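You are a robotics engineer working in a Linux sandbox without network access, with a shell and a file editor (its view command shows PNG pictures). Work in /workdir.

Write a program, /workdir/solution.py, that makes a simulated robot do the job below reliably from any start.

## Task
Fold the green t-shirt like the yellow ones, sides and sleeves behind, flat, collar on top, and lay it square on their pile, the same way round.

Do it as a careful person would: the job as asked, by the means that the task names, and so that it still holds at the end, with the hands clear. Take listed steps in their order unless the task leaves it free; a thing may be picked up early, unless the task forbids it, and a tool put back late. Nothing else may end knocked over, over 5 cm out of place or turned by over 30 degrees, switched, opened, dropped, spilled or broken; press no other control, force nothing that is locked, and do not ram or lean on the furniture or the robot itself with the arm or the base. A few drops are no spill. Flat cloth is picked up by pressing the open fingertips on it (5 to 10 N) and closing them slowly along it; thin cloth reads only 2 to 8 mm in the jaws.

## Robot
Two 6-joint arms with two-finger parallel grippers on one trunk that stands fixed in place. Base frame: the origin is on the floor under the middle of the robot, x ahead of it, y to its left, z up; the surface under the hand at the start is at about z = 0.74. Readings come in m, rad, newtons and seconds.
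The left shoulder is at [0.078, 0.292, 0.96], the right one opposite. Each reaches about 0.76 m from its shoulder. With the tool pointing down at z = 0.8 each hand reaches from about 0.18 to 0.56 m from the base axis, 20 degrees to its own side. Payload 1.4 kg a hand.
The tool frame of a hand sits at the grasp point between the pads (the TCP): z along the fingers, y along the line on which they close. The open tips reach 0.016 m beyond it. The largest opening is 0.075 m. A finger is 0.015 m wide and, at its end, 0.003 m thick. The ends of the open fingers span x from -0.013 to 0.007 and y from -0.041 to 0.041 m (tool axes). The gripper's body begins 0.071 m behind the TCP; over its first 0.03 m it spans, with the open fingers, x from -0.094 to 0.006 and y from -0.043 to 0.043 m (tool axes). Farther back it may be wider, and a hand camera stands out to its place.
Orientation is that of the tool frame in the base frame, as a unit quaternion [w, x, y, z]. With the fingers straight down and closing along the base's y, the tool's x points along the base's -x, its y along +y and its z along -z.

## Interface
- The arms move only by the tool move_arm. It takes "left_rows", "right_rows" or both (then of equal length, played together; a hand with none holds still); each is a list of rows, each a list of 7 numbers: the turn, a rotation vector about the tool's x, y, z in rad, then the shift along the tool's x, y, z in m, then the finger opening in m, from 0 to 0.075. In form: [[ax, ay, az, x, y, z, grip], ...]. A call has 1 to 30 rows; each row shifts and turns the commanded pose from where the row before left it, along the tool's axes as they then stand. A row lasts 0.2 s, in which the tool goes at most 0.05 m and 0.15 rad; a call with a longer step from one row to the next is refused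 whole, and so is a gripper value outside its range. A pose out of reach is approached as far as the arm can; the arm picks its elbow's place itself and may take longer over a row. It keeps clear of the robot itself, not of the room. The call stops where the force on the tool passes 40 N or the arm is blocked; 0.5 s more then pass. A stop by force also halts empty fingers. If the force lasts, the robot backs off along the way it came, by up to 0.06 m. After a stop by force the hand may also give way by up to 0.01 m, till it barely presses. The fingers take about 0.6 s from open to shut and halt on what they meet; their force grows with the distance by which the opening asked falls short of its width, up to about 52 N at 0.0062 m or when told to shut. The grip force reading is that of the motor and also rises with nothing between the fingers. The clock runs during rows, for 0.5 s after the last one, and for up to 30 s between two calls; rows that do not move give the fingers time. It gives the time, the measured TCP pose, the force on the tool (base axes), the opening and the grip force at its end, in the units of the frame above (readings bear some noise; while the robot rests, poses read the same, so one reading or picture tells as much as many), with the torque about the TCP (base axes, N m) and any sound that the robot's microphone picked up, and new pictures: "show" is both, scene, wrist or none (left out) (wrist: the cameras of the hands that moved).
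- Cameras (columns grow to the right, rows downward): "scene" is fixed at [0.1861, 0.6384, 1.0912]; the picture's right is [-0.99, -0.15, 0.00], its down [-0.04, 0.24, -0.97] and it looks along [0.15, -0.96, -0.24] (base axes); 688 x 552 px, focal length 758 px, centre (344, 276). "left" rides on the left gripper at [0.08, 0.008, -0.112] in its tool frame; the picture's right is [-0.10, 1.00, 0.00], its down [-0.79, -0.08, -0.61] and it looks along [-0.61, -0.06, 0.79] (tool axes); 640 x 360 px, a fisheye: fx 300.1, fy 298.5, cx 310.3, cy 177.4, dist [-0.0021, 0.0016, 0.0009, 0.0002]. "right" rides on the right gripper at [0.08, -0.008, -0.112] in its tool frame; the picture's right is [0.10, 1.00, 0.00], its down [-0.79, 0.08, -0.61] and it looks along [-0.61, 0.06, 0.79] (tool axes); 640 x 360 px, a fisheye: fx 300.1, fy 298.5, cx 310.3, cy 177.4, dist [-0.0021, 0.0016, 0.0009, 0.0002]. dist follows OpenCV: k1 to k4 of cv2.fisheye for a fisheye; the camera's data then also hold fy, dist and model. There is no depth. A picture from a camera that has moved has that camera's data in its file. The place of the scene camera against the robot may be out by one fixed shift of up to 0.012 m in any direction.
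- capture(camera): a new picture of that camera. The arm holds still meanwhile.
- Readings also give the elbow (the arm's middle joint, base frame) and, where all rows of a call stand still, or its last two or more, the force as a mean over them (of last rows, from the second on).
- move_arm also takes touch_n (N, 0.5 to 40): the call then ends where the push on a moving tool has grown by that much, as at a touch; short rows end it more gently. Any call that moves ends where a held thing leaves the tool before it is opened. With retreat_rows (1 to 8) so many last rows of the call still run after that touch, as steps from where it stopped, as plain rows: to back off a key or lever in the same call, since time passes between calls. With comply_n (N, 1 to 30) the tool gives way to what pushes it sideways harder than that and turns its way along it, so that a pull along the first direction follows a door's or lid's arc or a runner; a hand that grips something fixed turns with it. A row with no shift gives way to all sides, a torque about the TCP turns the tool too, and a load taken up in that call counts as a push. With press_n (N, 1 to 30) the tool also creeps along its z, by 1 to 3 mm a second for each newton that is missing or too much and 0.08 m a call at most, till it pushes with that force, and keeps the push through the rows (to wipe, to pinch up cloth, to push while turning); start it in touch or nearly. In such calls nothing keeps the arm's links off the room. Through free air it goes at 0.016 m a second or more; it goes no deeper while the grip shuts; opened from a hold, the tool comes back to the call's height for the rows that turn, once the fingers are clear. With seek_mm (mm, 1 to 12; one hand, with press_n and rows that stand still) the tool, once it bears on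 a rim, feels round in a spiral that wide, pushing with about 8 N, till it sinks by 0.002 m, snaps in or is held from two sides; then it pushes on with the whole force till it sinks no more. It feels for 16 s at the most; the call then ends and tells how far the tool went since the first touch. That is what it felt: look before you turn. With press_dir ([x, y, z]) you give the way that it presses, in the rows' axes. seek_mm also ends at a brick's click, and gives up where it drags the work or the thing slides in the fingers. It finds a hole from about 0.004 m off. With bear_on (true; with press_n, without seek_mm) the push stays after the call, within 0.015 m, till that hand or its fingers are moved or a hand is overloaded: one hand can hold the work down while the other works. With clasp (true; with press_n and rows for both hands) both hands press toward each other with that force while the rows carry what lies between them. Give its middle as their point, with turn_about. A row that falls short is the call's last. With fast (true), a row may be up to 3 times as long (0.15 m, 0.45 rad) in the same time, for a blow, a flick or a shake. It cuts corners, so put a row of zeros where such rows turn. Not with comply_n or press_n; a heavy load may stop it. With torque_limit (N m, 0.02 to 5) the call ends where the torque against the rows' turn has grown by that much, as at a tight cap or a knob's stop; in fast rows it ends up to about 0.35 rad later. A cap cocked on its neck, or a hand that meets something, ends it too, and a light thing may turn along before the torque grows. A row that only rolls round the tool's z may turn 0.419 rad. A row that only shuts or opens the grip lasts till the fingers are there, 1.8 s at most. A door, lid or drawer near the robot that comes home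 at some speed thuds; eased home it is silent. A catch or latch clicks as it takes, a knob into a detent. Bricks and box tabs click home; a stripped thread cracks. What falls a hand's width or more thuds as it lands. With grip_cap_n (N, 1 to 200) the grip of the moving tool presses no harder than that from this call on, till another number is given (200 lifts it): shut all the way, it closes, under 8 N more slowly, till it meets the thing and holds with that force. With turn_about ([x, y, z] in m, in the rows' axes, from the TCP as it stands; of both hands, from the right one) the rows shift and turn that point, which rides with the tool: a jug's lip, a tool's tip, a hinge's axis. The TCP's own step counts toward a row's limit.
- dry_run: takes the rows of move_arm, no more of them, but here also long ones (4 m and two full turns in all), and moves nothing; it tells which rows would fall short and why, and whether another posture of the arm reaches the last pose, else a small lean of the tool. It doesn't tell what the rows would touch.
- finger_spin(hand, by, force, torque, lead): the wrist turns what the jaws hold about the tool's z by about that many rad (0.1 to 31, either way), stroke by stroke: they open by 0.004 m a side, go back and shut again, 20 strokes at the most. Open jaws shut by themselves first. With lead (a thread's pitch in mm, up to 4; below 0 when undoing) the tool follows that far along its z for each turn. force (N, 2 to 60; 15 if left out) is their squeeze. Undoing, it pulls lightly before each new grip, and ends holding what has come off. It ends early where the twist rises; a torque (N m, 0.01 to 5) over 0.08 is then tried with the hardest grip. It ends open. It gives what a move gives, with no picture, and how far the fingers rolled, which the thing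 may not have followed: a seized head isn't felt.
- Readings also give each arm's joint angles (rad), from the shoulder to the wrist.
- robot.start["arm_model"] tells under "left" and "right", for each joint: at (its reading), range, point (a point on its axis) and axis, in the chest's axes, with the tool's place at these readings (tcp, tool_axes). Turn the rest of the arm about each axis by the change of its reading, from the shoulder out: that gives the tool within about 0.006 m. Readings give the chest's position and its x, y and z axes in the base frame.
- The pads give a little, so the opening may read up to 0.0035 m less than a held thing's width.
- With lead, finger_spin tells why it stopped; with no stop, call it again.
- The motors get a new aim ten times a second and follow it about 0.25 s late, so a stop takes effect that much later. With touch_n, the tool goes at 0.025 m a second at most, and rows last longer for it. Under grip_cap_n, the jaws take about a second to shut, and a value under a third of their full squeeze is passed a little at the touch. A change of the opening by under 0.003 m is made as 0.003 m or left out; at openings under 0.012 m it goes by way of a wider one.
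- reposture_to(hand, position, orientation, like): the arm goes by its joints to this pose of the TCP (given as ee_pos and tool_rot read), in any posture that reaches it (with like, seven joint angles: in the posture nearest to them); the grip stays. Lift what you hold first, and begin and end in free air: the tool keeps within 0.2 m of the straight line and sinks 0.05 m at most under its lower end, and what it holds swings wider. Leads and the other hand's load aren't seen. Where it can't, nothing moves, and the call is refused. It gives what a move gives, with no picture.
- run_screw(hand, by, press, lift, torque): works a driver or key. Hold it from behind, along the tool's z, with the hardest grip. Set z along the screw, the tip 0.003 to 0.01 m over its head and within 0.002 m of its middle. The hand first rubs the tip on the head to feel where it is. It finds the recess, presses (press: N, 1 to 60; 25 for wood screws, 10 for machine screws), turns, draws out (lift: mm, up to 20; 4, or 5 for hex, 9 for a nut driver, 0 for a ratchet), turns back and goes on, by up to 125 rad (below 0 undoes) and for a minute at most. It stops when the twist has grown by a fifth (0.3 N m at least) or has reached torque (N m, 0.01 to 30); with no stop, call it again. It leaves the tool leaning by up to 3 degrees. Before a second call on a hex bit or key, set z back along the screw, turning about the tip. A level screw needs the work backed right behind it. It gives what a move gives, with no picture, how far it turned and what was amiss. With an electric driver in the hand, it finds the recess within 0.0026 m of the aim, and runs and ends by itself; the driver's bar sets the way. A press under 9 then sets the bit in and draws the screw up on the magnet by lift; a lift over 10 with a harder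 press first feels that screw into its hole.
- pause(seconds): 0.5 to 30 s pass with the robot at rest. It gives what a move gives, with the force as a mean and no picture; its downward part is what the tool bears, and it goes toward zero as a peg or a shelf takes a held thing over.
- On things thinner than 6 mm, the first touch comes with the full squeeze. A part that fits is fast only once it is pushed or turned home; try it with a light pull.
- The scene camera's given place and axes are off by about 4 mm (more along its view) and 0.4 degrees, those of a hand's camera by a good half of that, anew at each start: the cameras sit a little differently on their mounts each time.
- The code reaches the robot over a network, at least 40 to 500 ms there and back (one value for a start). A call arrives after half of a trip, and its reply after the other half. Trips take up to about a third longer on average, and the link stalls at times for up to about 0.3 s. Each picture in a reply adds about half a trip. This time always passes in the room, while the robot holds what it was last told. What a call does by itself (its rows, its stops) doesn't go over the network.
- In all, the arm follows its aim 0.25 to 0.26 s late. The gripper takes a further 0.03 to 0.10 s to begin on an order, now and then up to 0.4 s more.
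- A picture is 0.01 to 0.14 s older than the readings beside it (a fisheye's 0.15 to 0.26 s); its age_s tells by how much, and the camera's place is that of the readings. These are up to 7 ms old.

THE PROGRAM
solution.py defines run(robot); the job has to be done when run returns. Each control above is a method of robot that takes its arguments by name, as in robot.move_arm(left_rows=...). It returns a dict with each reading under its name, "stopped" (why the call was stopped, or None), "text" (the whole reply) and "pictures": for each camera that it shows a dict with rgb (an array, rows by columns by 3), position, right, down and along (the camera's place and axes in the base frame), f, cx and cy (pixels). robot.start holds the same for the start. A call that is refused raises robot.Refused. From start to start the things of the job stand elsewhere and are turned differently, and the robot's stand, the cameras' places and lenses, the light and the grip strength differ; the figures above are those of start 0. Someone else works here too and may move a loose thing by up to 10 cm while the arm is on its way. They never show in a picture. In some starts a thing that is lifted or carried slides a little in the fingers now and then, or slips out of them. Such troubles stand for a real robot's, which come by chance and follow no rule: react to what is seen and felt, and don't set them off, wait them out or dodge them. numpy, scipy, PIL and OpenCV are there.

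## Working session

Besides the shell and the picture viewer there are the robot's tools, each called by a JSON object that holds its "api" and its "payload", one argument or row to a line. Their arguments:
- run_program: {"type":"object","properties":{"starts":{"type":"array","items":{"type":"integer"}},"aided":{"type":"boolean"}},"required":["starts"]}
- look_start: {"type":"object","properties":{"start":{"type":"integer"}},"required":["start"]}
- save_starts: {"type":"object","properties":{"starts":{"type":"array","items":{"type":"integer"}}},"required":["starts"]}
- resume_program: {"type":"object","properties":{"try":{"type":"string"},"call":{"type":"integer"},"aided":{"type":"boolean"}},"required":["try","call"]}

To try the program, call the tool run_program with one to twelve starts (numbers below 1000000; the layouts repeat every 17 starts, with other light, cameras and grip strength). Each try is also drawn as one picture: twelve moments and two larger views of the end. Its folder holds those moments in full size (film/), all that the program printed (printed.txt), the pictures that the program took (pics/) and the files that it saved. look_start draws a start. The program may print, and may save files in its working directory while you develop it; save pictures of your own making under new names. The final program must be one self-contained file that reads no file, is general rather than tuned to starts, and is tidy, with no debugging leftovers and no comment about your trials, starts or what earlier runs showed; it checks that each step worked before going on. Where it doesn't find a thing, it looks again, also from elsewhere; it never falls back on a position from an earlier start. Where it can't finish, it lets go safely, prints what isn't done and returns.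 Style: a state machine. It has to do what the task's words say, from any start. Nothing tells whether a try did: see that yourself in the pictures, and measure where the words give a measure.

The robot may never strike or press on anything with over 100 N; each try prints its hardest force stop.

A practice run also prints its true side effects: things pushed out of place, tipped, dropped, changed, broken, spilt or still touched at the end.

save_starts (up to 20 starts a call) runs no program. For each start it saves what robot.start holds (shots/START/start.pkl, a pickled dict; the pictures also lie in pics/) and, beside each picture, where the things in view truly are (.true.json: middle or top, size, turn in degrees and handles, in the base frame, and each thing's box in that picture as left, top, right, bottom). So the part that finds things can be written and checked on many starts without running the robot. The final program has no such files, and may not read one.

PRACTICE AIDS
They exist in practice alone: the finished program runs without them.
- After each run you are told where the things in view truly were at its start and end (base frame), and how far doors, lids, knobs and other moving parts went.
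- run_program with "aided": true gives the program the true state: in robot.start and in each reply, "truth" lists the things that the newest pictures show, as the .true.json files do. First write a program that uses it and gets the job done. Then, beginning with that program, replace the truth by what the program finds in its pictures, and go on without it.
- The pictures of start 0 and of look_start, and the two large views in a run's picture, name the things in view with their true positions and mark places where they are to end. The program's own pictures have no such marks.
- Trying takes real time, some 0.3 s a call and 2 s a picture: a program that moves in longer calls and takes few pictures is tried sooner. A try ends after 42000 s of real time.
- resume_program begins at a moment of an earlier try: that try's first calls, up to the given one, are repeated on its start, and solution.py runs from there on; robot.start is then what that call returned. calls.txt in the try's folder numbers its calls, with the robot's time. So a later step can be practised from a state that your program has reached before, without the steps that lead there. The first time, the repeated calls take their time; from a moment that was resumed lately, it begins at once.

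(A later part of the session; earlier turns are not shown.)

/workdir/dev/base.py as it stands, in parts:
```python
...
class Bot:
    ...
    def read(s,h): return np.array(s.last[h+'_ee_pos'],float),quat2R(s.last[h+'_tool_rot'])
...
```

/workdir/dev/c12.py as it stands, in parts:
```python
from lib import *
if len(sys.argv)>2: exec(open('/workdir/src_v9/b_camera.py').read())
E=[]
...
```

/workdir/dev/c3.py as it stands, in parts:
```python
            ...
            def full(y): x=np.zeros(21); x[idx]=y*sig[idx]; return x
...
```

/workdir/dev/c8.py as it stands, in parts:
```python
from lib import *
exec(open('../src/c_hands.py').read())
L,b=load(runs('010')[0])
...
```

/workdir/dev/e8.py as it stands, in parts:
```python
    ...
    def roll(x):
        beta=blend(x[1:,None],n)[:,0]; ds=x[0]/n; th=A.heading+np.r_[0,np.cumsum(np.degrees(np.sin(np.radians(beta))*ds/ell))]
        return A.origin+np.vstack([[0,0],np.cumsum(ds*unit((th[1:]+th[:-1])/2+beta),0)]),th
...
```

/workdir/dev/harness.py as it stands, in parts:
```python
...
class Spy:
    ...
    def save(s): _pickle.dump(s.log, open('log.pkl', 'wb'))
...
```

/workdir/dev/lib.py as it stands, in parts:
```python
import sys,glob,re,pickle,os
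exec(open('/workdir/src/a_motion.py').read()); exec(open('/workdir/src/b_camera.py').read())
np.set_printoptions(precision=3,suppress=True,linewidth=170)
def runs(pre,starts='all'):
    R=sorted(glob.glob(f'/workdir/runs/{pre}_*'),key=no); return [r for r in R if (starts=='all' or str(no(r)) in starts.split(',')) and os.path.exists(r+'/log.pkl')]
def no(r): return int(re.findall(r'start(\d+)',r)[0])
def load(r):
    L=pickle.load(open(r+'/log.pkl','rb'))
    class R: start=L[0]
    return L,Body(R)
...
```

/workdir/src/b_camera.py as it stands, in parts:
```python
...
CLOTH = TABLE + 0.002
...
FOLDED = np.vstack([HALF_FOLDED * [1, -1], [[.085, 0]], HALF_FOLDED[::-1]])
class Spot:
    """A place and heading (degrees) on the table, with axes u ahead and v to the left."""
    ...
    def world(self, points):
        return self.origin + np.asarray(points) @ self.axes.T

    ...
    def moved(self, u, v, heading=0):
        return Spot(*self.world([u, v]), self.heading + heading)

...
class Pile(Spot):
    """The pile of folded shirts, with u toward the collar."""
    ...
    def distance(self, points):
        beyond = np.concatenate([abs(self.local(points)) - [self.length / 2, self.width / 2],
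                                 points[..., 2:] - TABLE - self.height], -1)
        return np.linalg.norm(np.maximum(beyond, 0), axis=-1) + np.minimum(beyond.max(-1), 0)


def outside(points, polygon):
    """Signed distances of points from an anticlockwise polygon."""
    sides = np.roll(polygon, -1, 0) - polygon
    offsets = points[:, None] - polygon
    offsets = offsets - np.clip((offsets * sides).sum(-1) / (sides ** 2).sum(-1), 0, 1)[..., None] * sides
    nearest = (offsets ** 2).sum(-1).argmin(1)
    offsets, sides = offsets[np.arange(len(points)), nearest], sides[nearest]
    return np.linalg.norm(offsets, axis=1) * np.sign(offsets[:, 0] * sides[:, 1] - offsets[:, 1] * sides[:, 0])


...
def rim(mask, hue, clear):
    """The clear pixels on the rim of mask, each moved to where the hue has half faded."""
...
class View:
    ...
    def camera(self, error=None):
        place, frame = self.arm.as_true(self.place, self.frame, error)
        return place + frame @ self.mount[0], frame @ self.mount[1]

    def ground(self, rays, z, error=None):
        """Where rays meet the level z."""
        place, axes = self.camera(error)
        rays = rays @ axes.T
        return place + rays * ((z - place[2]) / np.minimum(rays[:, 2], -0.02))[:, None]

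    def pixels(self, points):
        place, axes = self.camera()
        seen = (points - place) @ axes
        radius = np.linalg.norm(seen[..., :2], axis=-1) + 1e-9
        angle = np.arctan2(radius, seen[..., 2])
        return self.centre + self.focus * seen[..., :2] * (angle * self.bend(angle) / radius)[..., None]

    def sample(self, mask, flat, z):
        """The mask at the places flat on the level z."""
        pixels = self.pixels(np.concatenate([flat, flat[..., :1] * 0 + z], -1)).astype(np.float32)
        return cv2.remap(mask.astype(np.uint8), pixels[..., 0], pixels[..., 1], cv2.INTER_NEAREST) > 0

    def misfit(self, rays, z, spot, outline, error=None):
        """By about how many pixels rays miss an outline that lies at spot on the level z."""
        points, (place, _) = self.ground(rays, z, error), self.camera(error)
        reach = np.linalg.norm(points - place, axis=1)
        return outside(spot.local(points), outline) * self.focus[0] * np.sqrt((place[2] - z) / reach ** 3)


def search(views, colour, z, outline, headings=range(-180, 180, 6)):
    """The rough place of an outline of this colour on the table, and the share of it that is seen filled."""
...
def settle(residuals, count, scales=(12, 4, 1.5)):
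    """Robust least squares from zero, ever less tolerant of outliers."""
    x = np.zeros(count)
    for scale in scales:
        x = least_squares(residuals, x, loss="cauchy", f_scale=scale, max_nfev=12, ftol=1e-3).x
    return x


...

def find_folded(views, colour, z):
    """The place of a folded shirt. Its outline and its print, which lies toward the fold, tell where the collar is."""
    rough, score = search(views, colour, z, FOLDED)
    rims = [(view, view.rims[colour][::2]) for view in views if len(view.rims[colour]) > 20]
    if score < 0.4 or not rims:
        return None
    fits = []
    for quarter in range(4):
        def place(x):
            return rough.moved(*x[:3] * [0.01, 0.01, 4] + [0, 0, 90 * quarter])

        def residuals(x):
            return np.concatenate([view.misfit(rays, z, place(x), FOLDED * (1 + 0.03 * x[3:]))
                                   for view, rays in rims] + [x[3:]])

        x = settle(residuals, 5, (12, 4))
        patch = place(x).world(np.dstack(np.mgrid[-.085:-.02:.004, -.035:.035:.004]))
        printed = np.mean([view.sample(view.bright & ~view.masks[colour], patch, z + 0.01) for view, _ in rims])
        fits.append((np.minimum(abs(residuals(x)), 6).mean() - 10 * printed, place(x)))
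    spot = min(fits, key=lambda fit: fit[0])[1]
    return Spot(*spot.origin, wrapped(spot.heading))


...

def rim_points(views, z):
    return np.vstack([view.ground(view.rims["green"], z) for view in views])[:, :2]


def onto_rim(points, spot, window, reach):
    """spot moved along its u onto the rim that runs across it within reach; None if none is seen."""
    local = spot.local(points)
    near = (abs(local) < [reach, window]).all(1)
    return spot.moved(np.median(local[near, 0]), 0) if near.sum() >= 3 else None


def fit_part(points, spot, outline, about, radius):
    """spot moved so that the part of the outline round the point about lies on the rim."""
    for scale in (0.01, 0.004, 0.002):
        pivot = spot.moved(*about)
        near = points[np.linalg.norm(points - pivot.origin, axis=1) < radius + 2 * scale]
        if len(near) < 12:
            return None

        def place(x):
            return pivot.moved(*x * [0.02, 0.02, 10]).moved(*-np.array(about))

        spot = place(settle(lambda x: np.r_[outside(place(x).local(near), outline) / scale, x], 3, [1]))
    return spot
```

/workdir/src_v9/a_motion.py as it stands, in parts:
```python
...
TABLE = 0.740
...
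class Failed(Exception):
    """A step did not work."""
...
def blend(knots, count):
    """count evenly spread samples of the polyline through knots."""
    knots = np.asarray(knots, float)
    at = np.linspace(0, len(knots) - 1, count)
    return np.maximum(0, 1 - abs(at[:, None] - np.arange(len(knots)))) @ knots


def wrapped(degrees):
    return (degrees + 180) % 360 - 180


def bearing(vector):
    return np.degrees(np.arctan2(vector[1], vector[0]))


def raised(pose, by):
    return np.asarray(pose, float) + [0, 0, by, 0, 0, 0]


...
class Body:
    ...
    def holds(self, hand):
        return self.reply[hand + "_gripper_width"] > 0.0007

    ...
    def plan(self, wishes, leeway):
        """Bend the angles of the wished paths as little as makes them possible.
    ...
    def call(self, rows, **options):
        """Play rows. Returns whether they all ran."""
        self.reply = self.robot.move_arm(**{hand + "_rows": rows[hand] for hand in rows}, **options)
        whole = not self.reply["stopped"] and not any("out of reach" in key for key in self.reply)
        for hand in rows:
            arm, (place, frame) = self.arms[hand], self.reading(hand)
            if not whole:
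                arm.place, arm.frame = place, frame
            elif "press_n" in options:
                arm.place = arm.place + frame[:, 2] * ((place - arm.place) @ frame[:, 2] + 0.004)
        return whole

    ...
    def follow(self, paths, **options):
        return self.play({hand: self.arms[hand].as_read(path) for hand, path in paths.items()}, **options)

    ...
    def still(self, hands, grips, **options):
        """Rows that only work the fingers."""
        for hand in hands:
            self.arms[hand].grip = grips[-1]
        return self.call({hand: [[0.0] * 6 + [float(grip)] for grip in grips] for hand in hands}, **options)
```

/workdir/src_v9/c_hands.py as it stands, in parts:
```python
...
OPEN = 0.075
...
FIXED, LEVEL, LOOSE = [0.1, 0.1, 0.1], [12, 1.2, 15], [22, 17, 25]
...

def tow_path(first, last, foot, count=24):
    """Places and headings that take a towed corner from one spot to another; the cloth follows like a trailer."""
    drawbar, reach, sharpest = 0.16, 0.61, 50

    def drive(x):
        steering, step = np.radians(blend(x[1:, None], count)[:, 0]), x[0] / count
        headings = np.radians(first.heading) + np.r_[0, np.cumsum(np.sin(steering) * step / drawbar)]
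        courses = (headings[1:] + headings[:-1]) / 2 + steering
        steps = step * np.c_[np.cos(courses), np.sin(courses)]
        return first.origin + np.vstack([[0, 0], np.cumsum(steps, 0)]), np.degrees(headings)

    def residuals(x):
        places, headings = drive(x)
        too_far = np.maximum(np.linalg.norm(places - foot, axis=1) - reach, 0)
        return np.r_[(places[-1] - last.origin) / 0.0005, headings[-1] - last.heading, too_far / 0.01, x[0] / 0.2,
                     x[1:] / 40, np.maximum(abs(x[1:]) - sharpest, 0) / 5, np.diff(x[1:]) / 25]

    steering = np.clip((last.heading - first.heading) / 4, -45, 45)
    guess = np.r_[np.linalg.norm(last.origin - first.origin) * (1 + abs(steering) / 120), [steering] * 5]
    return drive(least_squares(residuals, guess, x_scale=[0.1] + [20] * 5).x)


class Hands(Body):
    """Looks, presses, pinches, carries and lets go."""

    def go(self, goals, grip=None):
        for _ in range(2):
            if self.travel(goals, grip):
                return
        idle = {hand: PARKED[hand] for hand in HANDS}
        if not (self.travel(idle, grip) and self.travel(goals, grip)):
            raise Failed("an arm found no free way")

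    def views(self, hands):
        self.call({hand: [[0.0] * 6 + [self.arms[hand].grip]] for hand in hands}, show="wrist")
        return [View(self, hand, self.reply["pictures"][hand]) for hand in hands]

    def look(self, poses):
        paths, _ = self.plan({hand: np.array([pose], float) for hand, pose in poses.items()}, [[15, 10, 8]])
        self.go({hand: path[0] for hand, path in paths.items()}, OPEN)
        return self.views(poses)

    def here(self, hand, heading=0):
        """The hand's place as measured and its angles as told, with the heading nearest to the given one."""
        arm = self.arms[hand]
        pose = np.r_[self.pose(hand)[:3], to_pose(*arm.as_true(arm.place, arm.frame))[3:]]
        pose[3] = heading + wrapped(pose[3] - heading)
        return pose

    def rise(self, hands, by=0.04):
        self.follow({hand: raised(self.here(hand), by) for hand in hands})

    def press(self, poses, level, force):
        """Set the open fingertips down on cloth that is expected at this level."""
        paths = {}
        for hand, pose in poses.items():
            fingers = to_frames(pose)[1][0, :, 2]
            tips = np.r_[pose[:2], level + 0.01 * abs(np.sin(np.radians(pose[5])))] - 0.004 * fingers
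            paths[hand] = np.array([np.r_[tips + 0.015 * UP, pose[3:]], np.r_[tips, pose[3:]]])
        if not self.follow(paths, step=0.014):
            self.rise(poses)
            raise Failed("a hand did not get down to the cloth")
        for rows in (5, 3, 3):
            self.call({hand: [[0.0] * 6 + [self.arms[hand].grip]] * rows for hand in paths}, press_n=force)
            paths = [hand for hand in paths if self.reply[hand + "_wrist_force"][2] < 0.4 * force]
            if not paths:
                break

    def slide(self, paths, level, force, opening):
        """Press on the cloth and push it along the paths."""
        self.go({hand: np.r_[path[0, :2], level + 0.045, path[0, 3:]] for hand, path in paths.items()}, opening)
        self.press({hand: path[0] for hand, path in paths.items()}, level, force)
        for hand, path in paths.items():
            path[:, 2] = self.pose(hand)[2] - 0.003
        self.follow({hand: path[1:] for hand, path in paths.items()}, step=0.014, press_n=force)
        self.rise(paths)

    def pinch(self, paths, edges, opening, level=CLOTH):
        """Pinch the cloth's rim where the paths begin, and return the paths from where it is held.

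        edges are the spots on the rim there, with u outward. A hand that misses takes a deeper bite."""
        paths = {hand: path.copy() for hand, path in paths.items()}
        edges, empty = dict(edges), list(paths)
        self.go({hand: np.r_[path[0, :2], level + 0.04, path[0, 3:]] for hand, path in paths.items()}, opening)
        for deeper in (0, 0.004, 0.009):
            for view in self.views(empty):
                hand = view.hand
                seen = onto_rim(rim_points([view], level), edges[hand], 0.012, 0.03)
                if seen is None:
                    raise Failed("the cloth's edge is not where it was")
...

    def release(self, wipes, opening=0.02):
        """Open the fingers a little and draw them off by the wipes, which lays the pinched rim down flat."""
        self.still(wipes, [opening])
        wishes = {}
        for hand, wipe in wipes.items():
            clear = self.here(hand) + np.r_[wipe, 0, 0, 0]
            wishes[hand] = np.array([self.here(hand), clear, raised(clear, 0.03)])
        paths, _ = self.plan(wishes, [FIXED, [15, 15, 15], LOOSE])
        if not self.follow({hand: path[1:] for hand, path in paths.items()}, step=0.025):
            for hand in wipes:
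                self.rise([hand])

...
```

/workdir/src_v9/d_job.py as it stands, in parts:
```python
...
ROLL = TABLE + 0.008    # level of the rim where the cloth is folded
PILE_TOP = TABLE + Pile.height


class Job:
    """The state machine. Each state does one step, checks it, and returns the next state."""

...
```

```bash
cd /workdir && python - <<'EOF'
def sub(p,a,b,n=1):
    s=open(p).read(); assert s.count(a)>=1,(p,a); open(p,'w').write(s.replace(a,b) if n==0 else s.replace(a,b,n))
def between(p,a,b,new):
    s=open(p).read(); i=s.index(a); j=s.index(b,i) if b else len(s); open(p,'w').write(s[:i]+new+s[j:])
A,B,C,D=['src/'+n for n in('a_motion.py','b_camera.py','c_hands.py','d_job.py')]
open('dev/ed.py','w').write('''import os; os.chdir('/workdir')
def sub(p,a,b,n=1):
    s=open(p).read(); assert s.count(a)>=1,(p,a); open(p,'w').write(s.replace(a,b) if n==0 else s.replace(a,b,n))
def between(p,a,b,new):
    s=open(p).read(); i=s.index(a); j=s.index(b,i) if b else len(s); open(p,'w').write(s[:i]+new+s[j:])
A,B,C,D=['src/'+n for n in('a_motion.py','b_camera.py','c_hands.py','d_job.py')]
''')
sub(A,'''                arm.place = arm.place + frame[:, 2] * ((place - arm.place) @ frame[:, 2] + 0.004)
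''','''                push = frame @ options["press_dir"]
                arm.place = arm.place + push * ((place - arm.place) @ push + 0.004)
''')
between(B,'def fit_part',None,'''def onto_corner(points, spot, window, reach):
    """spot moved onto the corner of the rim that points along its u; None if none is seen."""
    local = spot.local(points)
    local = local[(abs(local) < [reach, window]).all(1)]
    if len(local) < 6:
        return None
    tip = np.sort(local[:, 0])[-2]
    return spot.moved(tip, np.median(local[local[:, 0] > tip - 0.01, 1]))


def fit_part(points, spot, outline, about, radius):
    """spot moved so that the part of the outline round the point about lies on the rim."""
    for scale in (radius / 8, 0.006, 0.003):
        pivot = spot.moved(*about)
        near = points[np.linalg.norm(points - pivot.origin, axis=1) < radius + 2 * scale]
        if len(near) < 12:
            return spot

        def place(x):
            return pivot.moved(*x * [0.01, 0.01, 5]).moved(*-np.array(about))

        def residuals(x):
            return np.r_[outside(place(x).local(near), outline) / scale, x * 0.005 / scale]

        spot = place(settle(residuals, 3, [1]))
    return spot
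''')

between(C,'def tow_path','class Hands','''def tow_path(first, last, pile, foot, height, count=24):
    """Places, headings and heights that take a towed corner from one spot on the table to another on the pile.

    The cloth follows like a trailer, whose drawbar is the shorter the higher the corner is held."""
    reach, sharpest = 0.61, 50

    def drive(x):
        step, spots = x[0] / count, [[*first.origin, np.radians(first.heading), 0.025]]
        for i, steering in enumerate(np.radians(blend(x[1:], count))):
            east, north, heading, lift = spots[-1]
            turning = np.sin(steering) * step / (0.165 - 0.4 * lift)
            course = heading + turning / 2 + steering
            place = np.array([east + step * np.cos(course), north + step * np.sin(course), TABLE])
            lift = min(np.interp(pile.distance(place), [0.03, 0.15], [height, 0.025]),
                       pile.height + 0.018 + 0.8 * step * (count - 1 - i))
            spots.append([*place[:2], heading + turning, lift])
        spots = np.array(spots)
        return spots[:, :2], np.degrees(spots[:, 2]), spots[:, 3]

    def residuals(x):
        places, headings, _ = drive(x)
        too_far = np.maximum(np.linalg.norm(places - foot, axis=1) - reach, 0)
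        past_corner = np.maximum(((pile.local(places) - [0.085, 0.1]) * [1, -1]).min(1), 0)
        return np.r_[(places[-1] - last.origin) / 0.0005, headings[-1] - last.heading, too_far / 0.01,
                     past_corner / 0.015, x[0] / 0.2, x[1:] / 40, np.maximum(abs(x[1:]) - sharpest, 0) / 5,
                     np.diff(x[1:]) / 25]

    steering = np.clip((last.heading - first.heading) / 4, -45, 45)
    guess = np.r_[np.linalg.norm(last.origin - first.origin) * (1 + abs(steering) / 120), [steering] * 5]
    return drive(least_squares(residuals, guess, x_scale=[0.1] + [20] * 5, max_nfev=40).x)


''')
between(C,'    def look(self','    def here','''    def look(self, poses, opening):
        paths, _ = self.plan({hand: np.array([pose], float) for hand, pose in poses.items()}, [[15, 10, 8]])
        self.go({hand: path[0] for hand, path in paths.items()}, opening)
        return self.views(poses)

''')
between(C,'    def rise(self','    def release','''    def rise(self, hands, by=0.04):
        wishes = {hand: np.array([self.here(hand), raised(self.here(hand), by)]) for hand in hands}
        self.follow({hand: path[1:] for hand, path in self.plan(wishes, [FIXED, [8, 8, 8]])[0].items()})

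    def hover(self, paths, level, opening):
        """Go a little above the places on this level where the paths begin."""
        wishes = {hand: np.array([np.r_[path[0, :2], level + 0.04, path[0, 3:]]]) for hand, path in paths.items()}
        self.go({hand: path[0] for hand, path in self.plan(wishes, [[3, 3, 3]])[0].items()}, opening)

    def downward(self, hands, force):
        """The options that make these hands press straight down."""
        push = -sum(self.arms[hand].frame[2] for hand in hands)
        return {"press_n": force, "press_dir": (push / np.linalg.norm(push)).tolist()}

    def press(self, poses, level, force):
        """Set the open fingertips down on cloth that is expected at this level."""
        paths = {}
        for hand, pose in poses.items():
            low = np.r_[pose[:2], level + 0.003 + 0.01 * abs(np.sin(np.radians(pose[5]))), pose[3:]]
            paths[hand] = np.array([raised(low, 0.022), low])
        if not self.follow(paths, step=0.014):
            raise Failed("a hand did not get down to the cloth")
        for rows in (5, 3, 3):
            self.call({hand: [[0.0] * 6 + [self.arms[hand].grip]] * rows for hand in paths}, **self.downward(paths, force))
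            paths = [hand for hand in paths if self.reply[hand + "_wrist_force"][2] < 0.4 * force]
            if not paths:
                break

    def slide(self, paths, force, opening):
        """Press on the spread cloth and push it along the paths."""
        self.hover(paths, CLOTH + 0.005, opening)
        for view in self.views(paths):
            if not view.sample(view.masks["green"], paths[view.hand][None, :1, :2], CLOTH).all():
                raise Failed("the cloth is not where it was")
        self.press({hand: path[0] for hand, path in paths.items()}, CLOTH, force)
        for hand, path in paths.items():
            path[:, 2] = self.pose(hand)[2] - 0.003
        self.follow({hand: path[1:] for hand, path in paths.items()}, step=0.014, **self.downward(paths, force))
        self.rise(paths)

    def pinch(self, paths, edges, opening, level=CLOTH, corner=False):
        """Pinch the cloth's rim where the paths begin, and return the paths from where it is held.

        edges are the spots on the rim there, with u outward. A hand that misses takes a deeper bite."""
        paths = {hand: path.copy() for hand, path in paths.items()}
        edges, empty = dict(edges), list(paths)
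        self.hover(paths, level, opening)
        for deeper in (0, 0.004, 0.009):
            for view in self.views(empty):
                hand, points = view.hand, rim_points([view], level)
                seen = onto_corner(points, edges[hand], 0.035, 0.03) if corner else onto_rim(points, edges[hand], 0.012, 0.025)
                if seen is None:
                    raise Failed("the cloth's edge is not where it was")
                paths[hand][:, :2] += seen.origin - edges[hand].origin
                edges[hand] = seen
            outward = {hand: np.r_[edges[hand].axes[:, 0], 0, 0, 0, 0] for hand in empty}
            self.press({hand: paths[hand][0] - deeper * outward[hand] for hand in empty}, level, 7)
            self.still(empty, [0.0])
            for hand in filter(self.holds, empty):
                paths[hand] += np.outer(np.linspace(-deeper, 2.5 * deeper, len(paths[hand])), outward[hand])
            empty = [hand for hand in empty if not self.holds(hand)]
            if not empty:
                return paths
            opening = min(opening + 0.008, OPEN)
            self.rise(empty)
            self.still(empty, [opening])
        raise Failed("the fingers got no hold of the cloth")

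    def carry(self, paths, step=0.025):
        """Follow the paths with cloth in the hands. Returns whether it arrived in all of them."""
        return self.follow({hand: path[1:] for hand, path in paths.items()}, step=step) and all(map(self.holds, paths))

    def catch_up(self, hand, goal):
        """Make up for the way by which the soft arm has fallen short of its goal."""
        short = goal[:3] - self.pose(hand)[:3]
        if np.linalg.norm(short[:2]) > 0.004:
            self.follow({hand: np.array([goal + np.r_[short, 0, 0, 0]])})

''')
EOF
grep -n "tow_path\|fit_part" src/d_job.py
```

```text
115:        spot = fit_part(rim_points(views, CLOTH), rough, outline, [0.2, 0], 0.3) if score > 0.4 else None
145:        sleeve = fit_part(points, self.shirt, SHIRT, [0.285, k * 0.21], 0.07) or self.shirt
146:        hem = fit_part(points, self.shirt, SHIRT, [0.02, k * 0.14], 0.07) or self.shirt
174:        self.neck = fit_part(rim_points(self.seen, CLOTH), self.shirt, SHIRT, [0.39, 0], 0.065) or self.shirt
250:        places, headings = tow_path(first, last, hands.arms["right"].foot)
```

```bash
cd /workdir && python - <<'EOF'
exec(open('dev/ed.py').read())
between(B,'def find_folded','def rim_points','''def find_pile(views):
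    """The pile's place. Its outline and its print, which lies toward the fold, tell where the collar is."""
    rough, score = search(views, "yellow", PILE_RIM, FOLDED)
    views = [view for view in views if len(view.rims["yellow"]) > 20]
    if score < 0.4 or not views:
        return None
    fits = []
    for quarter in range(4):
        def place(x):
            return rough.moved(*x[:3] * [0.01, 0.01, 4] + [0, 0, 90 * quarter])

        def residuals(x):
            return np.concatenate([view.misfit(view.rims["yellow"][::2], PILE_RIM, place(x), FOLDED * (1 + 0.03 * x[3:]))
                                   for view in views] + [x[3:]])

        x = settle(residuals, 5, (12, 4))
        patch = place(x).world(np.dstack(np.mgrid[-.085:-.02:.004, -.035:.035:.004]))
        printed = np.mean([view.sample(view.bright & ~view.masks["yellow"], patch, PILE_TOP) for view in views])
        fits.append((np.minimum(abs(residuals(x)), 6).mean() - 10 * printed, place(x)))
    spot = min(fits, key=lambda fit: fit[0])[1]
    return Pile(*spot.origin, wrapped(spot.heading))


def follow_pile(views, pile):
    """The covered pile, moved as little as takes in all the yellow that shows."""
    points = np.vstack([view.ground(view.rims["yellow"], PILE_RIM) for view in views])
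    points = points[pile.distance(points) < 0.15]

    def residuals(x):
        beyond = outside(pile.moved(*x * [0.01, 0.01, 5]).local(points), FOLDED) - 0.004
        return np.r_[np.maximum(beyond, 0) / 0.002, x]

    spot = pile.moved(*settle(residuals, 3) * [0.01, 0.01, 5])
    return Pile(*spot.origin, spot.heading)


def find_pack(views, near, z):
    """The rectangle round the folded shirt near this place: its middle, with u away from the print, and its size."""
    cell = 0.002
    flat = near + np.dstack(np.mgrid[-0.3:0.3:cell, -0.3:0.3:cell])
    green = np.array([view.sample(view.masks["green"], flat, z) for view in views])
    other = np.array([view.sample(view.clear & ~view.masks["green"], flat, z) for view in views])
    covered = cv2.morphologyEx((green.any(0) & ~other.any(0)).astype(np.uint8), cv2.MORPH_OPEN, np.ones((3, 3), np.uint8))
    contours = cv2.findContours(covered, cv2.RETR_EXTERNAL, cv2.CHAIN_APPROX_SIMPLE)[0]
    contours = [contour for contour in contours if cv2.contourArea(contour) * cell ** 2 > 0.01]
    if not contours:
        return None, None
    (column, row), size, angle = cv2.minAreaRect(max(contours, key=cv2.contourArea))
    spot, size = Spot(*flat[0, 0] + cell * np.array([row, column]), 90 - angle), cell * (np.array(size) + 1)
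    local = spot.local(flat)
    printed = local[other.any(0) & (abs(local) < size / 2 - 0.03).all(-1)].sum(0)
    quarters = round(bearing(-printed) / 90)
    return Spot(*spot.origin, wrapped(spot.heading + 90 * quarters)), np.roll(size, quarters)


''')
sub(B,'''def outside(points''','''PILE_TOP = TABLE + Pile.height
PILE_RIM = PILE_TOP - 0.01


def outside(points''')
EOF
cd dev; export OMP_NUM_THREADS=1; cat > c14.py <<'EOF'
from lib import *
from PIL import Image
# usage: c14.py RUN starts cols tagregex...: top views of look_round pairs with find_pack box, pile outline and truth corners
ims=[]; res=.00105; N=280
for r in runs(sys.argv[1],sys.argv[2]):
    L,b=load(r)
    for tag in sys.argv[4:]:
        C=[d for d in L if re.fullmatch(tag+'.views',d['tag'])][-2:]
        if len(C)<2: ims.append(np.zeros((N,N,3),np.uint8)); continue
        V=[view(b,d,'right',L[-1]['error']) for d in C]; d=C[-1]; onp='pile' in d['tag']; z=TABLE+.010+.041*onp
        S,size=find_pack(V,np.array(d['job']['pile' if onp else 'pack'][:2]),z)
        Q=Pile(*d['job']['pile']); F=Q if onp or S is None else S
        P=F.world(np.dstack(np.mgrid[N//2:-N//2:-1,N//2:-N//2:-1])*res); P=np.dstack([P,P[...,0]*0+z]); im=np.zeros((N,N,3),np.uint8); best=np.full((N,N),-9.)
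        for v in V:
            uv=v.pixels(P).astype(np.float32); i=cv2.remap(v.picture['rgb'],uv[...,0],uv[...,1],cv2.INTER_CUBIC)
            sc=cv2.remap(v.clear.astype(np.uint8),uv[...,0],uv[...,1],cv2.INTER_NEAREST)-np.linalg.norm(P-v.camera()[0],axis=-1); m=sc>best; im[m]=i[m]; best[m]=sc[m]
        im=(255*(im/255)**.75).astype(np.uint8); px=lambda q:(N//2-F.local(q)[:,::-1]/res).astype(np.int32)
        B=np.array([[-1,-1],[1,-1],[1,1],[-1,1]])/2
        if onp: cv2.polylines(im,[px(follow_pile(V,Q).world(B*[.199,.18]))],True,(255,120,0))
        if S is not None:
            cv2.polylines(im,[px(S.world(B*size))],True,(0,0,255)); cv2.putText(im,f'{size[0]*1000:.0f}x{size[1]*1000:.0f} {wrapped(S.heading-Q.heading*onp):.0f}',(2,N-4),0,.42,(0,0,160),1)
        cv2.putText(im,f'{no(r)} {d["tag"][:-6]}',(2,12),0,0.42,(255,0,255),1); ims.append(im)
cols=int(sys.argv[3]); ims+=[ims[0]*0]*(-len(ims)%cols)
Image.fromarray(np.vstack([np.hstack(ims[i:i+cols]) for i in range(0,len(ims),cols)])).save(os.environ.get('O','v')+'.png')
EOF
python c14.py 014 3097,3170,3224,3263 4 check_pack1 check_pile1
```

```text
(no output)
```

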